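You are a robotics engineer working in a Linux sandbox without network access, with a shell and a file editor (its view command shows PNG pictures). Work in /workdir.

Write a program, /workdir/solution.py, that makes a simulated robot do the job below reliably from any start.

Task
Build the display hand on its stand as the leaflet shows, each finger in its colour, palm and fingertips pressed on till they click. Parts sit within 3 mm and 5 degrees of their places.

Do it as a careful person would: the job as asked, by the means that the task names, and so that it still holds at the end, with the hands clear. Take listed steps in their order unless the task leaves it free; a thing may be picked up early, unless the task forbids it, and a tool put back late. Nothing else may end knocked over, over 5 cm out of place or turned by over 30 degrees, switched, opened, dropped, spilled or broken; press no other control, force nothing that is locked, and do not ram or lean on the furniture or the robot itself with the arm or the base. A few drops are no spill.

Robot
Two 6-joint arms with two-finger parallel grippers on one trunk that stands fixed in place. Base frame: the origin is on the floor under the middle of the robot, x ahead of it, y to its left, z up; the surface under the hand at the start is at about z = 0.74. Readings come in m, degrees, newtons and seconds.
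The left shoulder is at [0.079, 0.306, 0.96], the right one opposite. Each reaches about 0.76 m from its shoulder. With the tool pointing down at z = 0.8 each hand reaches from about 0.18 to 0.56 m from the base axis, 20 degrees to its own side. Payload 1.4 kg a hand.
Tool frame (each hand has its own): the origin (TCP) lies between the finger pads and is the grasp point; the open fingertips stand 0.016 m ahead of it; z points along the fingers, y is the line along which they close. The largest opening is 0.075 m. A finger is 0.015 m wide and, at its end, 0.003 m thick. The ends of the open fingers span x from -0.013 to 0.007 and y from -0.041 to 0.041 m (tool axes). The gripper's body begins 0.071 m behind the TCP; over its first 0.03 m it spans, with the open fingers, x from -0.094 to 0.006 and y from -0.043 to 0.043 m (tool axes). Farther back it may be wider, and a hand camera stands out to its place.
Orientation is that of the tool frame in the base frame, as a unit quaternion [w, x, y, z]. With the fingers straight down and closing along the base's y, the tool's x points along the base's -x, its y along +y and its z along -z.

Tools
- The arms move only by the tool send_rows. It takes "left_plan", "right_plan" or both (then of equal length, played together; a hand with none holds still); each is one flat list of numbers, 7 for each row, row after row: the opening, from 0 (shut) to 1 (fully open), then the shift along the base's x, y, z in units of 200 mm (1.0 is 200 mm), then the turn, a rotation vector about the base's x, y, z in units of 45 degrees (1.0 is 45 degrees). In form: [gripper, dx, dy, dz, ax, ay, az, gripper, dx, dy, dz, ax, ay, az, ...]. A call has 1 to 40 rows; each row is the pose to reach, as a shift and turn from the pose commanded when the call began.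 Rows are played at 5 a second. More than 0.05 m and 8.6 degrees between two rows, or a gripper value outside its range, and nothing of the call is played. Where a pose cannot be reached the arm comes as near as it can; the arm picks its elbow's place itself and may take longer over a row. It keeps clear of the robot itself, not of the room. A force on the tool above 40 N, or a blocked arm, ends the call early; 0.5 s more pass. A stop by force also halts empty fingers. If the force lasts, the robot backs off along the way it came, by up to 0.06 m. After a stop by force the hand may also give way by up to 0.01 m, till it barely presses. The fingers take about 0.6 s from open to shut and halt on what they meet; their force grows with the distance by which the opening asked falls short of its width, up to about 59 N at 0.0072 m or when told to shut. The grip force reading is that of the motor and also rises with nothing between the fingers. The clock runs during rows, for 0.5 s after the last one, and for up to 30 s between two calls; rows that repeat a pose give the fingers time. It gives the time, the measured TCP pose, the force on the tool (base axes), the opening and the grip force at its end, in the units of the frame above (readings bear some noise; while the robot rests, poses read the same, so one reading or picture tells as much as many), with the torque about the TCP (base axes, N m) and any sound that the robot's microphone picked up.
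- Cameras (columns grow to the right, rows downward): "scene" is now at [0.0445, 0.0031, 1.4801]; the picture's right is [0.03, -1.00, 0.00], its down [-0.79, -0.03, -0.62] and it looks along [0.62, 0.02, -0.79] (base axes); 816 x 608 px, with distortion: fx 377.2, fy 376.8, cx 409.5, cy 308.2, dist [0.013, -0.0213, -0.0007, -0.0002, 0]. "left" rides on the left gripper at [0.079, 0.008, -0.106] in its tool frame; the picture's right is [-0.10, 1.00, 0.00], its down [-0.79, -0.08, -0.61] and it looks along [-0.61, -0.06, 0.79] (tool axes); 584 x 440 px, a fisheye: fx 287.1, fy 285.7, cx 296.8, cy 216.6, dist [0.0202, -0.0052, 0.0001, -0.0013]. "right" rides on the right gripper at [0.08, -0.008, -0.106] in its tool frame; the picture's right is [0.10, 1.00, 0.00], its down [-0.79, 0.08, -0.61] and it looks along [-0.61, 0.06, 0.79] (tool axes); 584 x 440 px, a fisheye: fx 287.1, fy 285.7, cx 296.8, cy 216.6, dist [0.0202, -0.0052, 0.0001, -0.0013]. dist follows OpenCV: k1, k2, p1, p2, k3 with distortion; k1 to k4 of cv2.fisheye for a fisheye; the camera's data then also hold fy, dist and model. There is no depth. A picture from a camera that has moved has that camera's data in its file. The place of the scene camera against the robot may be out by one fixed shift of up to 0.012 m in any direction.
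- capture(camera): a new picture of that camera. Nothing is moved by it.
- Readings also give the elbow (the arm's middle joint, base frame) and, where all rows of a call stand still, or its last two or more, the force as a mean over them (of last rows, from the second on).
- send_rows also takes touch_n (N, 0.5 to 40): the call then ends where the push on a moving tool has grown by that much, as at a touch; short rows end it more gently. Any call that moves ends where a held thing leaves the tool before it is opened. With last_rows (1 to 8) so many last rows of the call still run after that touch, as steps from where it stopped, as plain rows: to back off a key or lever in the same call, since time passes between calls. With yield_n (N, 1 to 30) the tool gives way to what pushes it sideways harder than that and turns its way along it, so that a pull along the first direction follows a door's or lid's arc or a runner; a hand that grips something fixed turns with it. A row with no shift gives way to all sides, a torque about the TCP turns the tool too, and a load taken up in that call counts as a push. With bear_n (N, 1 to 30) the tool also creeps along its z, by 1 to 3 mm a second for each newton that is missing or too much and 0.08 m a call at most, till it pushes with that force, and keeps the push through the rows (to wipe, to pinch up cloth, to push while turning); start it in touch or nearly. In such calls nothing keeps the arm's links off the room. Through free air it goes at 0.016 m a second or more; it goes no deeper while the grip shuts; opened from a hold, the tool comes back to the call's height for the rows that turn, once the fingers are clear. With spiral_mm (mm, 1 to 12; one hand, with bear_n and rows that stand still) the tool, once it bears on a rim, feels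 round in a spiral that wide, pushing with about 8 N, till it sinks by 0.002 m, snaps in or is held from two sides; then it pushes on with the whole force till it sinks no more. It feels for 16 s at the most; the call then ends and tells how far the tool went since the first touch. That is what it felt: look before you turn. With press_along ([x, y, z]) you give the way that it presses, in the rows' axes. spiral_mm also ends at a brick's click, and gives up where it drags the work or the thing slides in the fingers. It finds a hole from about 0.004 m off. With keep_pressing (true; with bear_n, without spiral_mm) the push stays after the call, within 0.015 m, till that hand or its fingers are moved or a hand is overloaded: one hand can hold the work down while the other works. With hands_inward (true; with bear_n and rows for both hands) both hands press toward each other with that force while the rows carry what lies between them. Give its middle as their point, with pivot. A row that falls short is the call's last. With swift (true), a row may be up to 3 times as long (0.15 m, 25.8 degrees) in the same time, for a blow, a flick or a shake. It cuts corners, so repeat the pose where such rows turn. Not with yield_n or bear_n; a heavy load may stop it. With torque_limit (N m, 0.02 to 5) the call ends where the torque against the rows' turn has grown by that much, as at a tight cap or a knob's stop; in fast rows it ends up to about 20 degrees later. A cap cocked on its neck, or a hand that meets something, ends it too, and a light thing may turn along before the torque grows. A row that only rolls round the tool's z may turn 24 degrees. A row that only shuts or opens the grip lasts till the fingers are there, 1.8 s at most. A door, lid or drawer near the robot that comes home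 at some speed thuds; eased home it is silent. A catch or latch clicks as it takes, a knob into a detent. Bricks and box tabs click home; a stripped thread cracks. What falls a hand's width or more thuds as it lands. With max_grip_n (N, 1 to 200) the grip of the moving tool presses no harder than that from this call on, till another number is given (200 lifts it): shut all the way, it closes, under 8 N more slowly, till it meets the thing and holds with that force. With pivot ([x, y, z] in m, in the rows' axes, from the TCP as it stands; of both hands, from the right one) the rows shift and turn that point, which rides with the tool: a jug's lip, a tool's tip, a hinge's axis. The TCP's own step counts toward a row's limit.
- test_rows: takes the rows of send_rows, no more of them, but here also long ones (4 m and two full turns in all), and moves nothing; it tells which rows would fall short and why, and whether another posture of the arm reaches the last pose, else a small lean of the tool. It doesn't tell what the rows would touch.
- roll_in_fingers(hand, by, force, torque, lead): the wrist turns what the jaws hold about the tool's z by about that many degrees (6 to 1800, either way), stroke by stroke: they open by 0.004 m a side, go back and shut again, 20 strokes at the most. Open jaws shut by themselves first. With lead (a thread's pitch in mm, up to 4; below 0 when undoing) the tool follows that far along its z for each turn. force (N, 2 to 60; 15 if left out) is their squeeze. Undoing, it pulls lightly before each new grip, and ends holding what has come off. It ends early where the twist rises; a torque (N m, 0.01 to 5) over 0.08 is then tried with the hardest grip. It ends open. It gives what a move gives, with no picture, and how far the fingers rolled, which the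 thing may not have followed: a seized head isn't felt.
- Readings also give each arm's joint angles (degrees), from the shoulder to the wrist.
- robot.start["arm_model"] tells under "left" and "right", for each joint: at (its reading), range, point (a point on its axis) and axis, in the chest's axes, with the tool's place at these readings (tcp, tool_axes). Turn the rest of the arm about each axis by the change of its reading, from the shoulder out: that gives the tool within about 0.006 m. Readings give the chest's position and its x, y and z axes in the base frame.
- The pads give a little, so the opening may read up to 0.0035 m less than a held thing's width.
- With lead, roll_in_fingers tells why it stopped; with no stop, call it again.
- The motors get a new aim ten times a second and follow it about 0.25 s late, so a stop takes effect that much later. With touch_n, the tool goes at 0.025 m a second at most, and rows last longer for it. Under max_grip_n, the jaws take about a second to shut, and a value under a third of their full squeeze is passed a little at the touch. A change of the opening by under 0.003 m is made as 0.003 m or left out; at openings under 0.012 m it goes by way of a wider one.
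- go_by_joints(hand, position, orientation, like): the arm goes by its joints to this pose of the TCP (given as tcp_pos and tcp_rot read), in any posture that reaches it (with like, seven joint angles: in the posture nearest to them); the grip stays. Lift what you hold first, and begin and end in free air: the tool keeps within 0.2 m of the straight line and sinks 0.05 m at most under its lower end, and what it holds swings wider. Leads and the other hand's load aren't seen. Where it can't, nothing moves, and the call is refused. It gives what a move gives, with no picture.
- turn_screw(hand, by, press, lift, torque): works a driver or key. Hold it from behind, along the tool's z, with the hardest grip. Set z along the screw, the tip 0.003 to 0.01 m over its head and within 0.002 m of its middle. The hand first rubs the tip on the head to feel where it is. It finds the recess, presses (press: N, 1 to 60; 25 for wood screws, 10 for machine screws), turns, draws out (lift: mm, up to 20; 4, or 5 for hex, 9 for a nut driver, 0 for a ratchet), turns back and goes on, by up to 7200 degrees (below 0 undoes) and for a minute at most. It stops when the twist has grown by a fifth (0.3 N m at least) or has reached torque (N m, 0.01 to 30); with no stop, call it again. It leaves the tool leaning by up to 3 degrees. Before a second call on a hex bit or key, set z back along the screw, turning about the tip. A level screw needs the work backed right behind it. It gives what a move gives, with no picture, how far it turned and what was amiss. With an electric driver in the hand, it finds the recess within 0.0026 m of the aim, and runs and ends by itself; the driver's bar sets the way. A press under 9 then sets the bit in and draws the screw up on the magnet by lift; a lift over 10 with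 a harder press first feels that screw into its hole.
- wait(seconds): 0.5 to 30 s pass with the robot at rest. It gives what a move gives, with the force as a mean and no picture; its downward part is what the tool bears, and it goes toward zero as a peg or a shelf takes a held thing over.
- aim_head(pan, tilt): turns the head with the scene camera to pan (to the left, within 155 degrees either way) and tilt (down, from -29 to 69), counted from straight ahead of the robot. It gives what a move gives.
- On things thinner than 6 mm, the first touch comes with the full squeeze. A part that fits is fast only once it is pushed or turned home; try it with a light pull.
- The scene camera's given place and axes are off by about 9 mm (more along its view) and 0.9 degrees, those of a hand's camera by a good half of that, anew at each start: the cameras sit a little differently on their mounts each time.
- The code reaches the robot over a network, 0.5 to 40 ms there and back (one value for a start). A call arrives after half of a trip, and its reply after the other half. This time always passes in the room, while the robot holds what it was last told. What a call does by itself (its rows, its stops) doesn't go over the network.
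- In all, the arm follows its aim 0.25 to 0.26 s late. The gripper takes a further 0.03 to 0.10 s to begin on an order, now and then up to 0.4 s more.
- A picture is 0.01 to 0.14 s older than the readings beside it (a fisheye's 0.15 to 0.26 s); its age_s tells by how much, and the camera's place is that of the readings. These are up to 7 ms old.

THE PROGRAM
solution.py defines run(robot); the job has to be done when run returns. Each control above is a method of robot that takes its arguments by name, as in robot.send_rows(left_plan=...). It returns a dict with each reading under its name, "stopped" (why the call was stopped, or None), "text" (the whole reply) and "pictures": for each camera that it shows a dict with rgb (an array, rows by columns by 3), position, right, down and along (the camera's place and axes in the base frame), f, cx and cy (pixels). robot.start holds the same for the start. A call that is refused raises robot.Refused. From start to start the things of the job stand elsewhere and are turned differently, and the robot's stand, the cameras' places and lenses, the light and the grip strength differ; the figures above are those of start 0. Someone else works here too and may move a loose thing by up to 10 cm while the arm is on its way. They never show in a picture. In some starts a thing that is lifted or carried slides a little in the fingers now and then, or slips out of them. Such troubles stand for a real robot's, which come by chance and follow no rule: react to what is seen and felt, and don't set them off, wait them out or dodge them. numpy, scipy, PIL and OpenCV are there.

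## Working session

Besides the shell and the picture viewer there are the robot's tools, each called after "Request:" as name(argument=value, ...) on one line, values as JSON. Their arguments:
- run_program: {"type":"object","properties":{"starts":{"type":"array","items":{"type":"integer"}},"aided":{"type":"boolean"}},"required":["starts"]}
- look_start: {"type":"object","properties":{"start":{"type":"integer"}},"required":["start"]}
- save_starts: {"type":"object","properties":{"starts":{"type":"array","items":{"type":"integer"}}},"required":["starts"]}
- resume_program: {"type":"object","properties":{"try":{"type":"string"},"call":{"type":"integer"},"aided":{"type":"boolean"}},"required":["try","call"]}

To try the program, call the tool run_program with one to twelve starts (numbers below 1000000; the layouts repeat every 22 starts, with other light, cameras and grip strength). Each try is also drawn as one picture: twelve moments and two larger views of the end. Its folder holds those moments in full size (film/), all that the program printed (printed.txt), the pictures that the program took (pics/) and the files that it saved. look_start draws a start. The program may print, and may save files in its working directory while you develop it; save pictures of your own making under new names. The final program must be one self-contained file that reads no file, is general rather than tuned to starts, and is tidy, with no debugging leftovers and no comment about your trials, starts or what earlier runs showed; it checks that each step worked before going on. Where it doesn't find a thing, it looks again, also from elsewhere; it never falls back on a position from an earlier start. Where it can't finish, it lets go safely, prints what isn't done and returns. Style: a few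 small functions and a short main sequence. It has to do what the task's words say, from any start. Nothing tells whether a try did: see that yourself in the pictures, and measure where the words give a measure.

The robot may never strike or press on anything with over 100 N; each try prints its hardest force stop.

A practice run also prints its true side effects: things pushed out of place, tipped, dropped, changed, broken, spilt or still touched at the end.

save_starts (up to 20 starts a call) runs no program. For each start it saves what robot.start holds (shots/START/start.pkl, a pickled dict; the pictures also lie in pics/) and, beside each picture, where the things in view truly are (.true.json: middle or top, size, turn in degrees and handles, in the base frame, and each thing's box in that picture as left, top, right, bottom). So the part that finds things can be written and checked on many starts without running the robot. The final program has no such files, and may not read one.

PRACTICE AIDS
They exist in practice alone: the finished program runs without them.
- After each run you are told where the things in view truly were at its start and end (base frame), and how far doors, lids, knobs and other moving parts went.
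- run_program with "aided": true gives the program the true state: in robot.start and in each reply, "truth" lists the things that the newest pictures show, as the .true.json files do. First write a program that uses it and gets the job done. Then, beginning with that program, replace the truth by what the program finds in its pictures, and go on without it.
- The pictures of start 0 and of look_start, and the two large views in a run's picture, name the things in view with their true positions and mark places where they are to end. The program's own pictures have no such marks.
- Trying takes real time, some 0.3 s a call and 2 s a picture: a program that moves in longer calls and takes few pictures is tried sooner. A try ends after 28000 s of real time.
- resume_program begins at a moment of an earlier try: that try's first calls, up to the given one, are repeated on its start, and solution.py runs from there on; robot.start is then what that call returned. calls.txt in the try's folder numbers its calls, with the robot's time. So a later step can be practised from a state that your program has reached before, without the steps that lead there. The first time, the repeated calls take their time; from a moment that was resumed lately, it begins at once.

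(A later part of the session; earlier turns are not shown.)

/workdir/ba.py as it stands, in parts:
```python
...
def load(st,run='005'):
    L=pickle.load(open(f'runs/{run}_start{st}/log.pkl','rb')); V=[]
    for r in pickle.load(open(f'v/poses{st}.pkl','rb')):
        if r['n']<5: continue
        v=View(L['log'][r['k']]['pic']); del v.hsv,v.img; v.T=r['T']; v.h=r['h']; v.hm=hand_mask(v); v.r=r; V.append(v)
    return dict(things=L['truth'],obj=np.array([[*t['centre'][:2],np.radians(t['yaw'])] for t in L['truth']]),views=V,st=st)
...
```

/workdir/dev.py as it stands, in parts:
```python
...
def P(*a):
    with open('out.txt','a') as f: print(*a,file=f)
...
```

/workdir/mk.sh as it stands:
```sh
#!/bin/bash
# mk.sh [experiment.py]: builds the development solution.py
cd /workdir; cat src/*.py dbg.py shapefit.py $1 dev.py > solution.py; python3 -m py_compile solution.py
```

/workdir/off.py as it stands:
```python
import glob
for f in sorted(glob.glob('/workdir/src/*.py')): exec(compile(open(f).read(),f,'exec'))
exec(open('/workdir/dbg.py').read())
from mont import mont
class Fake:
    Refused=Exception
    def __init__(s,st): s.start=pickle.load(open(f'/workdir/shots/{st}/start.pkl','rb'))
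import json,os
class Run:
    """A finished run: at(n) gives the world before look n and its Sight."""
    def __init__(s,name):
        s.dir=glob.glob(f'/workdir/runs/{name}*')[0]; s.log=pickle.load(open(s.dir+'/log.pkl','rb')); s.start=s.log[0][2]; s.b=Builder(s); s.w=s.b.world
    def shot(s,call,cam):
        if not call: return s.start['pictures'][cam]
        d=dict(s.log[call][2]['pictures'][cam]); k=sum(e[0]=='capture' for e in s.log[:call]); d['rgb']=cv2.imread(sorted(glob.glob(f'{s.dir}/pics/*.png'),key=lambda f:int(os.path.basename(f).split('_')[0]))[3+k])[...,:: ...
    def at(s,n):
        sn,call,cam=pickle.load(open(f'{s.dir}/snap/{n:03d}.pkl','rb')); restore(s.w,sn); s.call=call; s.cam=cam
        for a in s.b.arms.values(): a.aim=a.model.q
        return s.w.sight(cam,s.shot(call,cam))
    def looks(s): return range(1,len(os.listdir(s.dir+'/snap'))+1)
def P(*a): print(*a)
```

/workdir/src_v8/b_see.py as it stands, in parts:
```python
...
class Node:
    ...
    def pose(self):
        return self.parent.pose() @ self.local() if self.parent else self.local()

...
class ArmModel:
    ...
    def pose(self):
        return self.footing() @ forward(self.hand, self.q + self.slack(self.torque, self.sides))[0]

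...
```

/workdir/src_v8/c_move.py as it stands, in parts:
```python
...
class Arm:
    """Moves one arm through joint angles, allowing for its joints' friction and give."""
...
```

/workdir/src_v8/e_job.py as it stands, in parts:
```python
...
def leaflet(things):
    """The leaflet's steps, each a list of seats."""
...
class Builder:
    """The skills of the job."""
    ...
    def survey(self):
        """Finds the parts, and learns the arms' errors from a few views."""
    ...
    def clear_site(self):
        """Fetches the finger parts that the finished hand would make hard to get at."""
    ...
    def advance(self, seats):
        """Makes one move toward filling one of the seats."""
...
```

View /workdir/v/a.png

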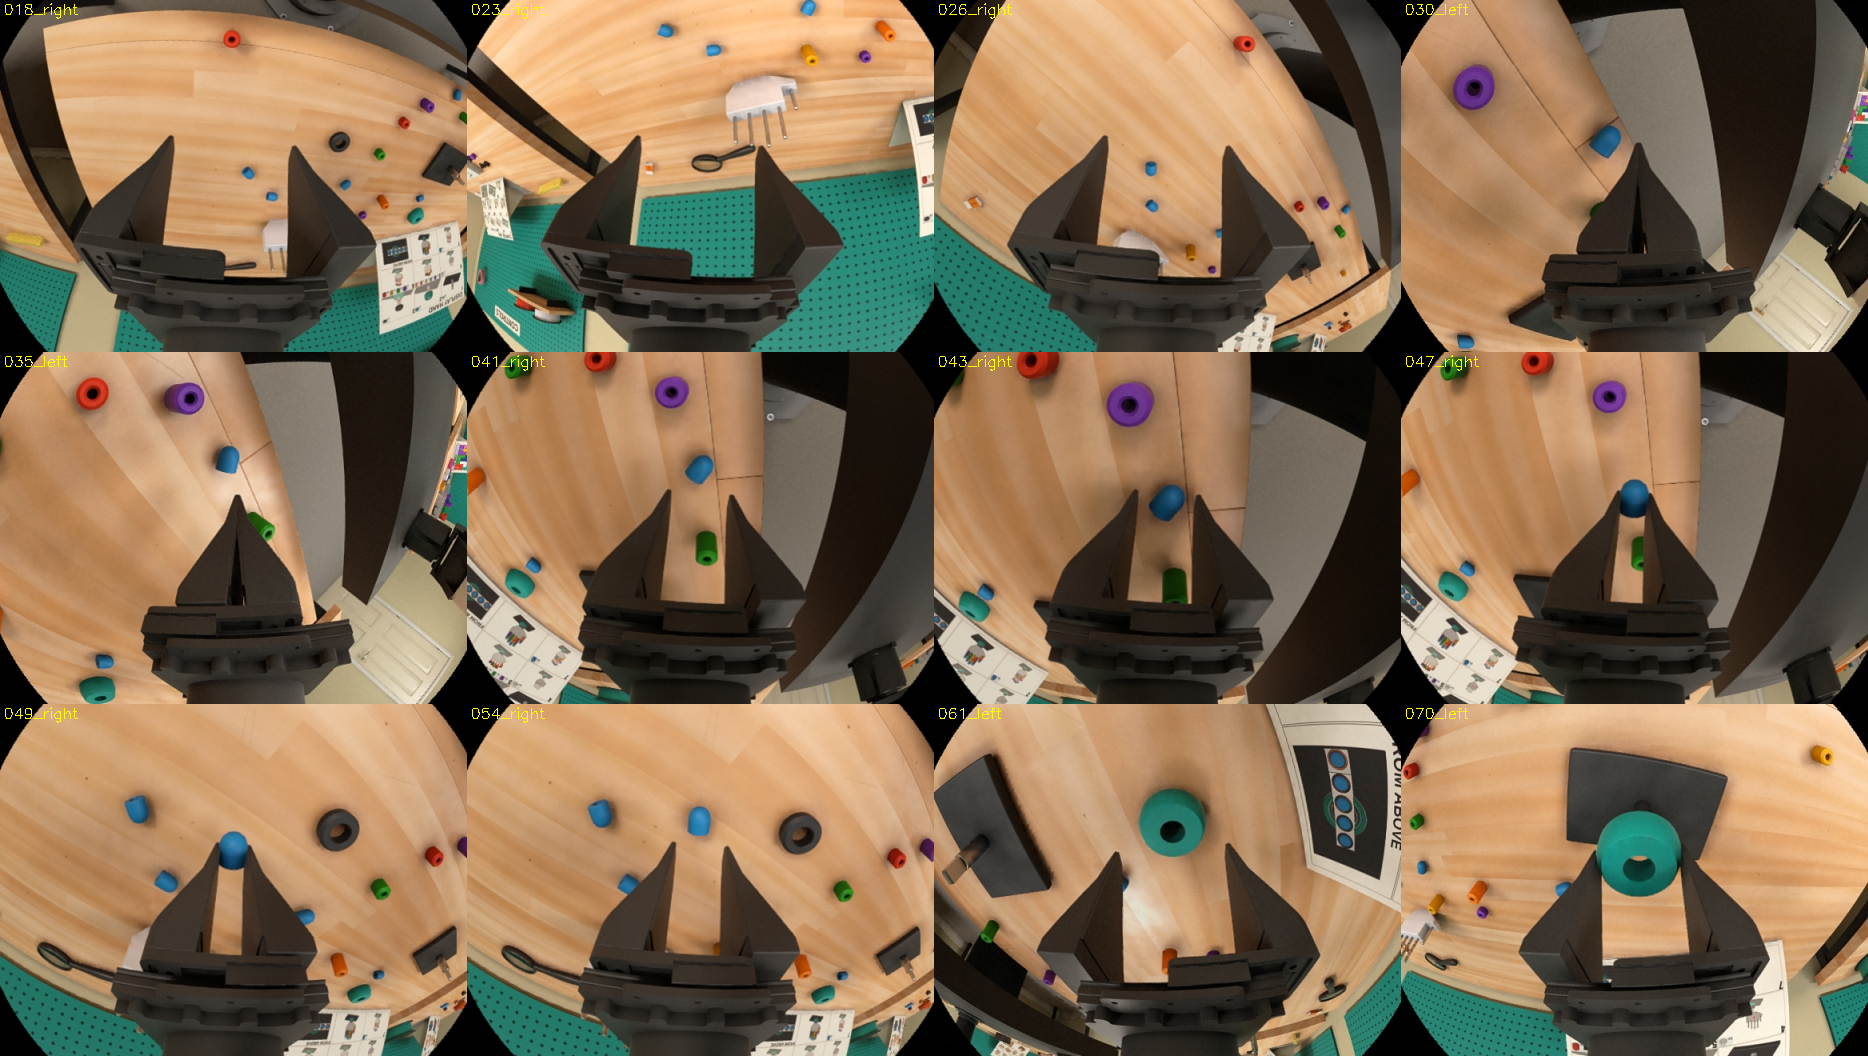

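```bash
cd /workdir && cat dev.py | head -120; cat t64.py
```

```text
# ---- development harness
import pickle,time,sys,traceback,os
def P(*a):
    with open('out.txt','a') as f: print(*a,file=f)
class Tap:
    def __init__(s,robot): s.r=robot; s.start=robot.start; s.Refused=robot.Refused; s.log=[('start',None,robot.start)]; s.n=0; s.truth=robot.start.get('truth'); s.real=0
    def __getattr__(s,name):
        def f(**kw):
            t=time.time(); r=getattr(s.r,name)(**kw); s.real+=time.time()-t; s.n+=1
            if 'truth' in r and r['truth']: s.truth=r['truth']
            s.log.append((name,kw,{k:({c:{a:b for a,b in p.items() if a!='rgb'} for c,p in v.items()} if k=='pictures' else v) for k,v in r.items()}))
            extra=[l for l in r['text'].split('\n') if l and not l.startswith(('t:','left_','right_','chest','head','stops so','stopped in')) and 'joints allow' not in l]
            if name!='capture' and (extra or r['stopped']): P('  !',s.n,r['stopped'],extra)
            return r
        return f
LOOKS=[0]; VERB=[1]; TAP=[None]; SAVE=[True]
W=[None]; _sight=World.sight
def sight(s,*a,**k): W[0]=s; return _sight(s,*a,**k)
World.sight=sight
_study=Sight.study
def study(s,*a,**k):
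    arm=s.camera.parent; pre=arm.pose() if arm else None; held=[t for t in s.things if isinstance(t.parent,ArmModel) and arm in(None,t.parent)]; h0=[t.local() for t in held]
    os.makedirs('snap',exist_ok=True); pickle.dump((snap(W[0]),TAP[0].n,arm.hand if arm else 'scene'),open(f'snap/{LOOKS[0]+1:03d}.pkl','wb'))
    f=_study(s,*a,**k); LOOKS[0]+=1; s.LAST=f; globals()['LAST']=s
    if SAVE[0]: os.makedirs('see',exist_ok=True); cv2.imwrite(f'see/{LOOKS[0]:03d}.jpg',draw(s),[1,85])
    if OBSERVE: collect(s,.3)
    if VERB[0]:
        d=inverse(pre)@arm.pose() if arm else np.eye(4); lost=[t.name for t in s.things if t.lost or not t.known]
        P(f'  look {LOOKS[0]} call {TAP[0].n}',arm.hand[0] if arm else 's',len(f),'min %.2f'%min(f.values(),default=0),'d %.1f %.2f'%(np.linalg.norm(d[:3,3])/MM,np.linalg.norm(rotvec(d))/DEG),
          *[f"held {f.get(t,0):.2f} d{(t.local()-T)[:3,3]/MM} {rotvec(t.local()@inverse(T))/DEG}" for t,T in zip(held,h0)],*(['lost',lost] if lost else []))
    return f
Sight.study=study; OBSERVE=False
_shift=Arm.shift
def shift(s,c):
    q=s.model.q; r=_shift(s,c)
    if VERB[0]>1: P('    shift',c/DEG,'got',(s.model.q-q)/DEG)
    return r
Arm.shift=shift
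def true_of(w,t):
    tr=TAP[0].truth
    if not tr: return None
    c=centre(t); kind={'stand':'hand stand'}.get(t.name,t.name.split()[-1] if 'tip' not in t.name else 'fingertip')
    o=[x for x in tr if kind in x['name']]
    if not o: return None
    return min(o,key=lambda x:np.linalg.norm(np.array(x['centre'])-c))
def tell(w,*ts):
    for t in ts:
        x=true_of(w,t)
        if x: P('   true',t.name,np.array(x['centre'])*1000,'yaw',x['yaw'],'tilt',x['tilt'],'z',np.array(x['foot_top_z'])*1000,'| est-true',(centre(t)-x['centre'])*1000,'tilt %.1f'%(np.arccos(np.clip(t.pose()[2,2],-1,1))/DEG))
def wrapm(cls,name,before=None,after=None):
    f=getattr(cls,name)
    def g(s,*a,**k):
        if before: before(s,*a,**k)
        try: r=f(s,*a,**k)
        except Slipped: P(f'  SLIP in {name} call',TAP[0].n); raise
        if after: after(s,r,*a,**k)
        return r
    setattr(cls,name,g)
def gs(g): return f"{g.hand[0]}{g.hold.lean}"+(f'/{g.hold.skew}' if g.hold.skew else '')
def after_carry(s,r,m,seat=None):
    t=m.thing
    if seat and t.parent is seat.support: P('  SEATED',t.name,(t.local()[:3,3]/MM-(seat.x,0,seat.z)),'call',TAP[0].n)
    else: P('  NOW',t.name,t.middle(),t.pose()[:3,2],'lost' if t.lost else '')
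    tell(s.world,t)
wrapm(Builder,'carry',lambda s,m,seat=None:P('MOVE',m.thing.name,gs(m.grip),'seat %d'%seat.x if seat else 'stop'+str(m.put.place.T[:2,3])+('up' if m.put.place.T[2,2]>.5 else 'lying'),'cost %.1f %.1f h %.0f'%(m.take.cost,m.put.cost,m.put.height/MM),'from',m.thing.middle()[:2],'call',TAP[0].n),after_carry)
wrapm(Builder,'drag',lambda s,t,a,*r:P('DRAG',t.name,a.hand,t.middle(),'call',TAP[0].n),lambda s,r,t,*a:P('  NOW',t.middle(),t.lost))
wrapm(Builder,'free',lambda s,t:P('FREE',t.name,t.middle(),'call',TAP[0].n))
wrapm(Builder,'unseen',None,lambda s,r,p:P('  UNSEEN' if r else '  seen',[t.name for t in r],'z',np.array([t.local()[2,3] for t in p])/MM,'fit',np.array([LAST.fits.get(t,0) for t in p])))
wrapm(Builder,'overview',lambda s:P(' OVERVIEW',[t.name for t in s.things.values() if t.lost or not t.known]))
wrapm(Builder,'take',None,lambda s,r,a,m:P('  took' if r else '  NOT TAKEN','width',a.span))
wrapm(Threading,'attempt',None,lambda s,r,a,l:P('  in' if r else '  MISS',a,s.offset()/MM,s.arm.read('wrist_force')))
wrapm(Threading,'align',lambda s,a:globals().update(THR=s))
wrapm(Arm,'dip',None,lambda s,r,*a:P('   dip',THR.offset()/MM-(0,0,THR.seat.entry)))
wrapm(Arm,'wiggle',None,lambda s,r,*a:P('   wiggle',THR.offset()/MM-(0,0,THR.seat.entry)))
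PU=[]
wrapm(Arm,'push',None,lambda s,r,T,f:PU.append('%d:%.1f'%(f,THR.offset()[2]/MM)))
wrapm(Arm,'regrip',None,lambda s,r:PU.append('R'))
wrapm(Threading,'press_home',lambda s:PU.clear(),lambda s,r:P('   click',r,'pushes',','.join(PU)))
_run=globals().get('EXPERIMENT') or run
def run(robot):
    tap=TAP[0]=Tap(robot); t0=time.time()
    try: _run(tap); P('END',W[0] and [t.name for t in W[0].loose()])
    except Exception: P(traceback.format_exc()); print(traceback.format_exc()[-600:])
    P('real %.0f in calls %.0f calls %d looks %d'%(time.time()-t0,tap.real,tap.n,LOOKS[0])); pickle.dump(tap.log,open('log.pkl','wb'))
    if OBSERVE: pickle.dump({k:[(vars(o[0]),o[1].name,*o[2:]) for o in v] for k,v in OBS.items()},open('obs.pkl','wb'))
_nudge=Arm.nudge
def nudge(s,point,T,within,dipping=False):
    r=_nudge(s,point,T,within,dipping); P('   nudge',np.array(r)/MM,'rot %.1f'%(np.linalg.norm(rotvec(T@inverse(s.pose())))/DEG)); return r
Arm.nudge=nudge
from off import *
r=Run(sys.argv[1]); h=sys.argv[2]; prev=None
for n in range(int(sys.argv[3]),int(sys.argv[4])+1):
    k,kw,x=r.log[n]
    if k=='capture': continue
    q=joint_reading(x,h); rows=np.reshape(kw[h+'_plan'],(-1,7))
    print(n,q/DEG,'d',(q-prev)/DEG if prev is not None else '',x[h+'_wrist_force'],len(rows)); prev=q
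```

View /workdir/runs/044_start121/film/02_92s.png

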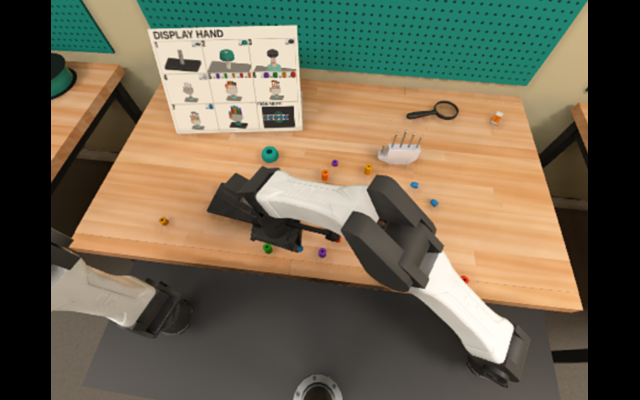

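```bash
cd /workdir && cat > e51.py <<'E'
def EXPERIMENT(robot):
    b=Builder(robot); last=[None]
    snd=Arm.send
    def send(s,*a,**k):
        r=snd(s,*a,**k); real=robot.r.capture(camera='scene'); t=[x for x in real['truth'] if x['name']=='hand stand']
        P('   after call',robot.n,s.hand,s.pose()[:3,3],'stand',t and (t[0]['centre'],t[0]['yaw'])); return r
    b.survey(); Arm.send=send; b.clear_site(); b.advance(leaflet(b.things)[0])
E
./mk.sh e51.py
```

```text
(no output)
```

Request:
run_program(starts=[121], aided=true)

```text
start 121: the program ran to its end; ended at 139 s after 99 calls; force stops 0; side effects: none; picture: runs/045_start121/film.png
truly, at the start (base frame, m): hand stand middle [0.389, 0.22, 0.777], turned -98.0 degrees; cuff middle [0.569, 0.234, 0.752], turned 6.0 degrees; wrist ring middle [0.373, -0.126, 0.747], turned 110.0 degrees; long finger segment middle [0.505, 0.05, 0.757], turned -94.0 degrees; long finger segment middle [0.233, -0.324, 0.755], turned -29.0 degrees; short finger segment middle [0.311, -0.006, 0.749], turned 89.0 degrees; long finger segment middle [0.542, -0.078, 0.758], turned -144.0 degrees; short finger segment middle [0.302, 0.477, 0.751], turned -155.0 degrees; long finger segment middle [0.257, 0.173, 0.756], turned 85.0 degrees; short finger segment middle [0.385, -0.029, 0.749], turned -141.0 degrees; long finger segment middle [0.264, 0.029, 0.752], turned -178.0 degrees; short finger segment middle [0.562, 0.025, 0.747], turned 123.0 degrees; palm middle [0.597, -0.163, 0.809], turned -85.0 degrees; fingertip middle [0.219, 0.113, 0.749], turned -160.0 degrees; fingertip middle [0.509, -0.217, 0.749], turned 83.0 degrees; fingertip middle [0.498, 0.194, 0.749], turned 116.0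 degrees
truly, at the end (base frame, m): hand stand middle [0.389, 0.22, 0.777], turned -98.0 degrees; cuff middle [0.389, 0.22, 0.766], turned -95.0 degrees; wrist ring middle [0.373, -0.126, 0.747], turned 110.0 degrees; long finger segment middle [0.505, 0.05, 0.757], turned -94.0 degrees; long finger segment middle [0.233, -0.324, 0.755], turned -29.0 degrees; short finger segment middle [0.311, -0.006, 0.749], turned 89.0 degrees; long finger segment middle [0.542, -0.078, 0.758], turned -144.0 degrees; short finger segment middle [0.302, 0.477, 0.751], turned -155.0 degrees; long finger segment middle [0.257, 0.173, 0.756], turned 85.0 degrees; short finger segment middle [0.385, -0.029, 0.749], turned -141.0 degrees; long finger segment middle [0.264, 0.029, 0.752], turned -178.0 degrees; short finger segment middle [0.562, 0.025, 0.747], turned 123.0 degrees; palm middle [0.597, -0.163, 0.809], turned -85.0 degrees; fingertip middle [0.344, -0.228, 0.748], turned -89.0 degrees; fingertip middle [0.509, -0.217, 0.749], turned 83.0 degrees; fingertip middle [0.498, 0.194, 0.749], turned 116.0 degrees
```

```bash
cd /workdir && cut -c1-170 runs/045_start121/out.txt | head -80
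```

```text
  look 1 call 3 s 18 min 0.80 d 0.0 0.00
  look 2 call 5 l 9 min 0.83 d 11.4 2.18
  look 3 call 7 l 13 min 0.86 d 9.3 1.00
  look 4 call 9 l 5 min 0.87 d 3.3 0.41
  look 5 call 11 l 7 min 0.88 d 0.9 0.29
  look 6 call 14 r 8 min 0.93 d 8.0 2.00
  look 7 call 16 r 13 min 0.84 d 2.9 0.73
  look 8 call 18 r 7 min 0.84 d 3.6 0.73
  look 9 call 20 r 5 min 0.94 d 1.7 0.68
FREE fingertip 5 [0.23 0.12 0.75] call 20
DRAG fingertip 5 left [0.23 0.12 0.75] call 20
   after call 21 right [ 0.14 -0.58  1.02] stand ([0.389, 0.22, 0.777], -98.0)
   after call 22 left [0.23 0.12 0.79] stand ([0.389, 0.22, 0.777], -98.0)
  look 10 call 23 l 2 min 0.84 d 1.9 0.31
   after call 24 left [0.22 0.12 0.76] stand ([0.389, 0.22, 0.777], -98.0)
   after call 25 left [0.29 0.09 0.77] stand ([0.389, 0.22, 0.777], -98.0)
   after call 26 left [0.29 0.1  0.81] stand ([0.389, 0.22, 0.777], -98.0)
  look 11 call 27 l 4 min 0.67 d 0.6 0.14
  NOW [0.27 0.1  0.75] False
MOVE fingertip 5 r-90 stop[ 0.36 -0.22]lying cost 0.7 0.3 h 0 from [0.27 0.1 ] call 27
   after call 28 left [0.15 0.57 1.02] stand ([0.389, 0.22, 0.777], -98.0)
   after call 30 right [0.27 0.1  0.81] stand ([0.389, 0.22, 0.777], -98.0)
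  look 12 call 31 r 7 min 0.86 d 0.9 0.12
   after call 32 right [0.27 0.1  0.76] stand ([0.389, 0.22, 0.777], -98.0)
  look 13 call 33 r 7 min 0.81 d 1.7 0.28
   after call 34 right [0.27 0.1  0.76] stand ([0.389, 0.22, 0.777], -98.0)
   after call 35 right [0.27 0.1  0.76] stand ([0.389, 0.22, 0.777], -98.0)
   after call 36 right [0.27 0.1  0.76] stand ([0.389, 0.22, 0.777], -98.0)
   nudge [2.19 1.51 2.9  0.36] rot 1.2
   after call 37 right [0.27 0.1  0.76] stand ([0.389, 0.22, 0.777], -98.0)
   after call 38 right [0.27 0.1  0.81] stand ([0.389, 0.22, 0.777], -98.0)
  look 14 call 39 r 7 min 0.90 d 0.8 0.19 held 0.92 d[-0.1  -0.06 -0.19] [ 0.06 -0.48  0.01]
  took width 0.0159
   after call 40 right [ 0.35 -0.22  0.81] stand ([0.389, 0.22, 0.777], -98.0)
  look 15 call 41 r 8 min 0.89 d 1.8 0.31 held 0.93 d[-0.1  -0.01  0.04] [ 0.05 -0.35 -0.02]
   after call 42 right [ 0.35 -0.23  0.76] stand ([0.389, 0.22, 0.777], -98.0)
   after call 43 right [ 0.35 -0.23  0.76] stand ([0.389, 0.22, 0.777], -98.0)
   after call 44 right [ 0.35 -0.23  0.81] stand ([0.389, 0.22, 0.777], -98.0)
  look 16 call 45 r 8 min 0.91 d 0.5 0.09
  NOW fingertip 5 [ 0.35 -0.23  0.75] [-1.   -0.01  0.  ] 
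   true fingertip 5 [ 344. -228.  748.] yaw -89.0 tilt 93 z [737. 760.] | est-true [5.9  2.63 0.87] tilt 90.0
MOVE cuff l0 seat 0 cost 0.3 0.1 h 0 from [0.58 0.24] call 45
   after call 46 right [ 0.14 -0.58  1.02] stand ([0.389, 0.22, 0.777], -98.0)
   after call 47 left [0.58 0.23 0.81] stand ([0.389, 0.22, 0.777], -98.0)
  look 17 call 48 l 4 min 0.73 d 2.5 0.18
   after call 49 left [0.58 0.24 0.76] stand ([0.389, 0.22, 0.777], -98.0)
  look 18 call 50 l 4 min 0.73 d 1.1 0.07
   after call 51 left [0.58 0.24 0.76] stand ([0.389, 0.22, 0.777], -98.0)
   after call 52 left [0.58 0.23 0.76] stand ([0.389, 0.22, 0.777], -98.0)
   nudge [2.79 1.99 0.95] rot 0.9
   after call 53 left [0.58 0.23 0.76] stand ([0.389, 0.22, 0.777], -98.0)
   after call 54 left [0.58 0.23 0.81] stand ([0.389, 0.22, 0.777], -98.0)
  look 19 call 55 l 4 min 0.77 d 0.6 0.16 held 0.88 d[ 0.42  0.09 -0.19] [-0.16  0.76 -0.57]
  took width 0.0525
   after call 56 left [0.4  0.22 0.86] stand ([0.389, 0.22, 0.777], -98.0)
  look 20 call 57 l 10 min 0.81 d 1.0 0.16 held 0.84 d[ 0.08  0.02 -0.14] [-0.1   0.25 -0.31]
   after call 58 left [0.4  0.22 0.84] stand ([0.389, 0.22, 0.777], -98.0)
  look 21 call 59 l 12 min 0.56 d 0.4 0.08 held 0.84 d[ 0.04 -0.   -0.01] [-0.06  0.09 -0.2 ]
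   after call 60 left [0.4  0.22 0.84] stand ([0.389, 0.22, 0.777], -98.0)
   nudge [4.52 0.14] rot 1.0
  look 22 call 61 l 12 min 0.63 d 0.3 0.08 held 0.83 d[-0.01  0.01 -0.02] [-0.07 -0.07 -0.21]
   nudge [0.26] rot 0.8
   after call 62 left [0.4  0.22 0.83] stand ([0.389, 0.22, 0.777], -98.0)
   dip [-0.26 -1.91 -4.79]
   after call 63 left [0.4  0.22 0.82] stand ([0.389, 0.22, 0.777], -98.0)
   after call 64 left [0.4  0.22 0.78] stand ([0.389, 0.22, 0.777], -98.0)
  in (0, 0) [-0.04  0.14  0.17] [-0.4, 0.1, 1.7]
   after call 65 left [0.4  0.22 0.78] stand ([0.389, 0.22, 0.777], -98.0)
   after call 66 left [0.39 0.22 0.85] stand ([0.389, 0.22, 0.777], -98.0)
  look 23 call 67 l 9 min 0.76 d 0.6 0.14
  SEATED cuff [0.15 0.24 0.01] call 67
   true cuff [389. 220. 766.] yaw -95.0 tilt 0 z [754. 778.] | est-true [7.99 2.15 0.11] tilt 0.1
END ['wrist ring', 'palm', 'long orange segment', 'long red segment', 'short red segment', 'long yellow segment', 'short yellow segment', 'long green segment', 'short gre
real 108 in calls 49 calls 67 looks 23
```

```bash
cd /workdir/runs && ls 045_start121/pics | grep -v scene | grep png | tr '\n' ' '; A=044_start121/pics; B=045_start121/pics; python3 - <<'E'
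import glob,json,cv2,numpy as np
def pics(d): return [f for f in sorted(glob.glob(d+'/pics/*.png')) if 'scene' not in f]
a,b=pics('044_start121'),pics('045_start121')
for i in range(8,17):
    print(a[i][-14:],np.round(json.load(open(a[i][:-3]+'json'))['position'],3),b[i][-14:],np.round(json.load(open(b[i][:-3]+'json'))['position'],3))
rows=[np.hstack([cv2.imread(x[i]) for i in (9,10,11,12,14)]) for x in (a,b)]
cv2.imwrite('/workdir/v/a.png',cv2.resize(np.vstack(rows),None,fx=.68,fy=.68,interpolation=cv2.INTER_AREA))
E
head -45 045_start121/calls.txt | tail -26 | tr '\n' ';'
```

```text
000_left.png 000_right.png 007_left.png 009_left.png 012_left.png 014_left.png 018_right.png 021_right.png 023_right.png 026_right.png 032_left.png 039_left.png 047_right.png 050_right.png 061_right.png 064_right.png 071_right.png 078_left.png 081_left.png 090_left.png 093_left.png 096_left.png 099_left.png 110_left.png /023_right.png [ 0.329 -0.158  1.051] /023_right.png [ 0.33  -0.158  1.05 ]
/026_right.png [ 0.306 -0.393  1.053] /026_right.png [ 0.307 -0.393  1.052]
s/030_left.png [0.24  0.015 0.887] s/032_left.png [0.238 0.015 0.888]
s/035_left.png [ 0.309 -0.004  0.908] s/039_left.png [ 0.306 -0.002  0.911]
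/041_right.png [0.247 0.013 0.919] /047_right.png [0.215 0.037 0.92 ]
/043_right.png [0.247 0.013 0.874] /050_right.png [0.215 0.036 0.874]
/047_right.png [0.249 0.012 0.919] /061_right.png [0.215 0.036 0.918]
/049_right.png [ 0.357 -0.245  0.915] /064_right.png [ 0.267 -0.234  0.913]
/054_right.png [ 0.355 -0.245  0.915] /071_right.png [ 0.269 -0.237  0.914]
20 42.4 s capture;21 52.9 s send_rows;22 52.9 s capture;23 57.0 s send_rows;24 57.0 s capture;25 57.0 s capture;26 58.3 s send_rows;27 58.3 s capture;28 61.3 s send_rows;29 61.3 s capture;30 63.1 s send_rows;31 63.1 s capture;32 63.1 s capture;33 78.7 s send_rows;34 78.8 s capture;35 84.2 s send_rows;36 84.9 s send_rows;37 84.9 s capture;38 85.0 s capture;39 86.8 s send_rows;40 86.8 s capture;41 86.9 s capture;42 88.2 s send_rows;43 88.2 s capture;44 89.1 s send_rows;45 89.1 s capture;
```

View /workdir/v/a.png

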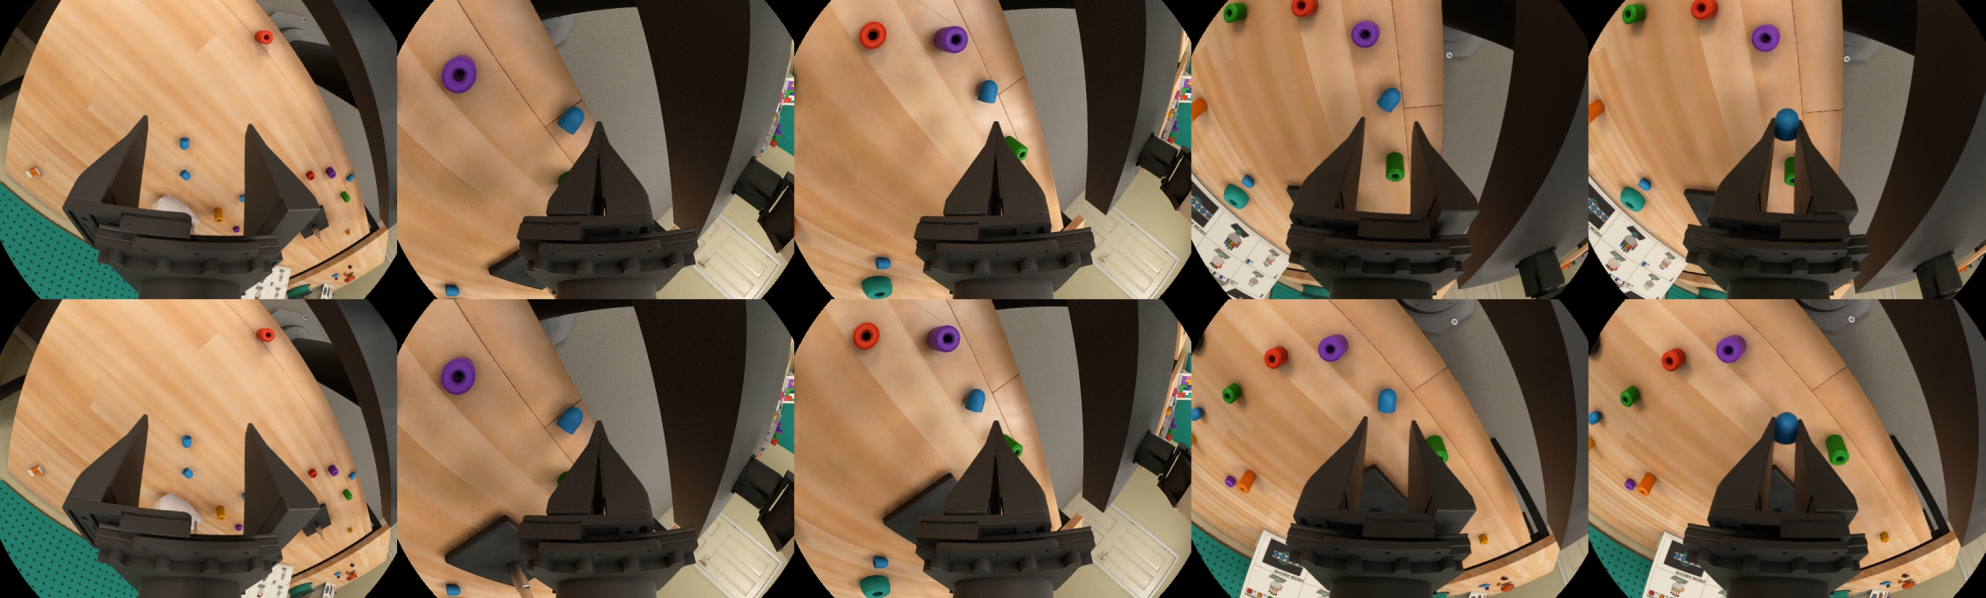

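```bash
cd /workdir && cat > t83.py <<'E'
import glob,pickle,numpy as np,sys
for d in sorted(glob.glob('runs/0[34]*')):
    try: log=pickle.load(open(d+'/log.pkl','rb'))
    except Exception: continue
    last={}; ev=[]
    for n,(k,kw,r) in enumerate(log):
        for t in r.get('truth') or []:
            if t['name']=='fingertip': continue
            key=(t['name'],t['size'][2]); c=np.array(t['centre'])
            if key in last:
                c0,y0,n0,held=last[key]
                tcp=[np.array(r[h+'_tcp_pos']) for h in('left','right')]
                if .015<np.linalg.norm(c-c0)<.13 and abs(c[2]-c0[2])<.0015 and abs(c[2]-.74-t['size'][2]/2)<.004: ev.append('%s@%d-%d %.0fmm dy%.0f'%(t['name'].replace(' finger segment','')+('' if 'seg' not in t['name'] else str(int(t['size'][2]*1000))),n0,n,np.linalg.norm(c-c0)*1000,t['yaw']-y0))
            last[key]=(c,t['yaw'],n,0)
    if ev: print(d[5:],ev)
E
python3 t83.py
```

```text
Traceback (most recent call last):
  File "/workdir/t83.py", line 12, in <module>
    tcp=[np.array(r[h+'_tcp_pos']) for h in('left','right')]
                  ~^^^^^^^^^^^^^^
KeyError: 'left_tcp_pos'
```

```bash
cd /workdir && sed -i '/tcp=\[np/d' t83.py && python3 t83.py
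```

```text
034_start26 ['wrist ring@90-91 59mm dy-5', 'wrist ring@96-97 61mm dy-1']
035_start35 ['short19@277-278 69mm dy-2', 'short19@279-280 27mm dy0']
035_start37 ['long34@121-122 71mm dy0']
035_start40 ['hand stand@20-21 65mm dy-1']
036_start44 ['palm@42-43 15mm dy15']
036_start46 ['long36@162-163 69mm dy0']
036_start49 ['long32@190-191 87mm dy1']
036_start56 ['long32@268-269 55mm dy3']
036_start58 ['long34@172-173 66mm dy2']
037_start48 ['wrist ring@86-87 48mm dy3', 'wrist ring@93-94 58mm dy0']
037_start61 ['wrist ring@43-44 53mm dy-5']
041_start66 ['long31@148-149 88mm dy0']
041_start67 ['wrist ring@60-61 55mm dy-6', 'wrist ring@62-63 41mm dy0']
041_start68 ['long25@203-204 60mm dy0']
041_start70 ['wrist ring@93-94 40mm dy-5', 'wrist ring@99-100 43mm dy-4', 'wrist ring@105-106 61mm dy3']
042_start72 ['cuff@21-22 86mm dy-1']
042_start76 ['long31@236-237 86mm dy-5']
043_start100 ['long36@170-171 62mm dy-5']
043_start86 ['long31@141-142 71mm dy3']
043_start87 ['long25@222-223 57mm dy-1']
043_start94 ['short18@225-226 67mm dy13']
```

Request:
look_start(start=12)

```text
t: 0.0
left_tcp_pos: [0.2935, 0.1594, 1.0258]
left_tcp_rot: [0.0, 0.0, 1.0, -0.002]
left_wrist_force: [-1.6, 0.2, 0.2]
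left_ft_torque: [0.01, 0.02, 0.0]
left_width: 0.0751
left_finger_force: 0.0
left_joint angles: [26.8, 9.3, 0.0, 84.1, 86.5, 89.8, 26.8]
left_elbow: [0.1161, 0.2722, 1.2212]
right_tcp_pos: [0.2545, -0.0973, 1.0233]
right_tcp_rot: [-0.002, -0.001, 1.0, 0.002]
right_wrist_force: [-0.5, 0.3, -0.5]
right_ft_torque: [-0.01, 0.0, 0.02]
right_width: 0.0751
right_finger_force: 0.0
right_joint angles: [40.3, 9.8, 0.0, 84.1, 86.2, 89.8, 40.1]
right_elbow: [0.109, -0.2577, 1.22]
chest position: [0.0001, 0.0, 0.9601]
chest axes: [[1.0, 0.0, 0.0], [0.0, 1.0, 0.0], [0.0, 0.0, 1.0]]
head pan, tilt: [5.7, 59.7]
pictures: runs/046_start12/pics/000_scene.png, runs/046_start12/pics/000_right.png, runs/046_start12/pics/000_left.png
```

```bash
cd /workdir && python3 - <<'E'
import json
d=json.load(open('shots/12/pics/000_scene.true.json'))
print(type(d), d.keys() if isinstance(d,dict) else '')
for t in (d if isinstance(d,list) else d.get('things',d)):
    if t['name'] in('palm','hand stand','cuff'): print(t)
E
ls start0 start0/pics shots/12
```

```text
<class 'dict'> dict_keys(['time_s', 'things'])
{'name': 'hand stand', 'centre': [0.527, 0.083, 0.777], 'size': [0.15, 0.1, 0.074], 'yaw': 178.0, 'tilt': 0, 'foot_top_z': [0.74, 0.814], 'box': [361, 246, 424, 316]}
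{'name': 'cuff', 'centre': [0.417, 0.22, 0.752], 'size': [0.054, 0.054, 0.024], 'yaw': 95.0, 'tilt': 0, 'foot_top_z': [0.74, 0.764], 'box': [296, 307, 327, 338]}
{'name': 'palm', 'centre': [0.473, -0.052, 0.809], 'size': [0.119, 0.025, 0.138], 'yaw': -64.0, 'tilt': 0, 'foot_top_z': [0.74, 0.879], 'box': [431, 267, 498, 319]}
shots/12:
pics
start.pkl

start0:
pics

start0/pics:
000_left.json
000_left.png
000_right.json
000_right.png
000_scene.json
000_scene.png
```

```bash
cd /workdir && python3 - <<'E'
import cv2,glob,numpy as np
a=cv2.imread('runs/046_start12/pics/000_scene.png'); print(a.shape)
cv2.imwrite('v/a.png',cv2.resize(a[60:460,130:730],None,fx=2.6,fy=2.6,interpolation=cv2.INTER_CUBIC))
E
```

```text
(608, 816, 3)
```

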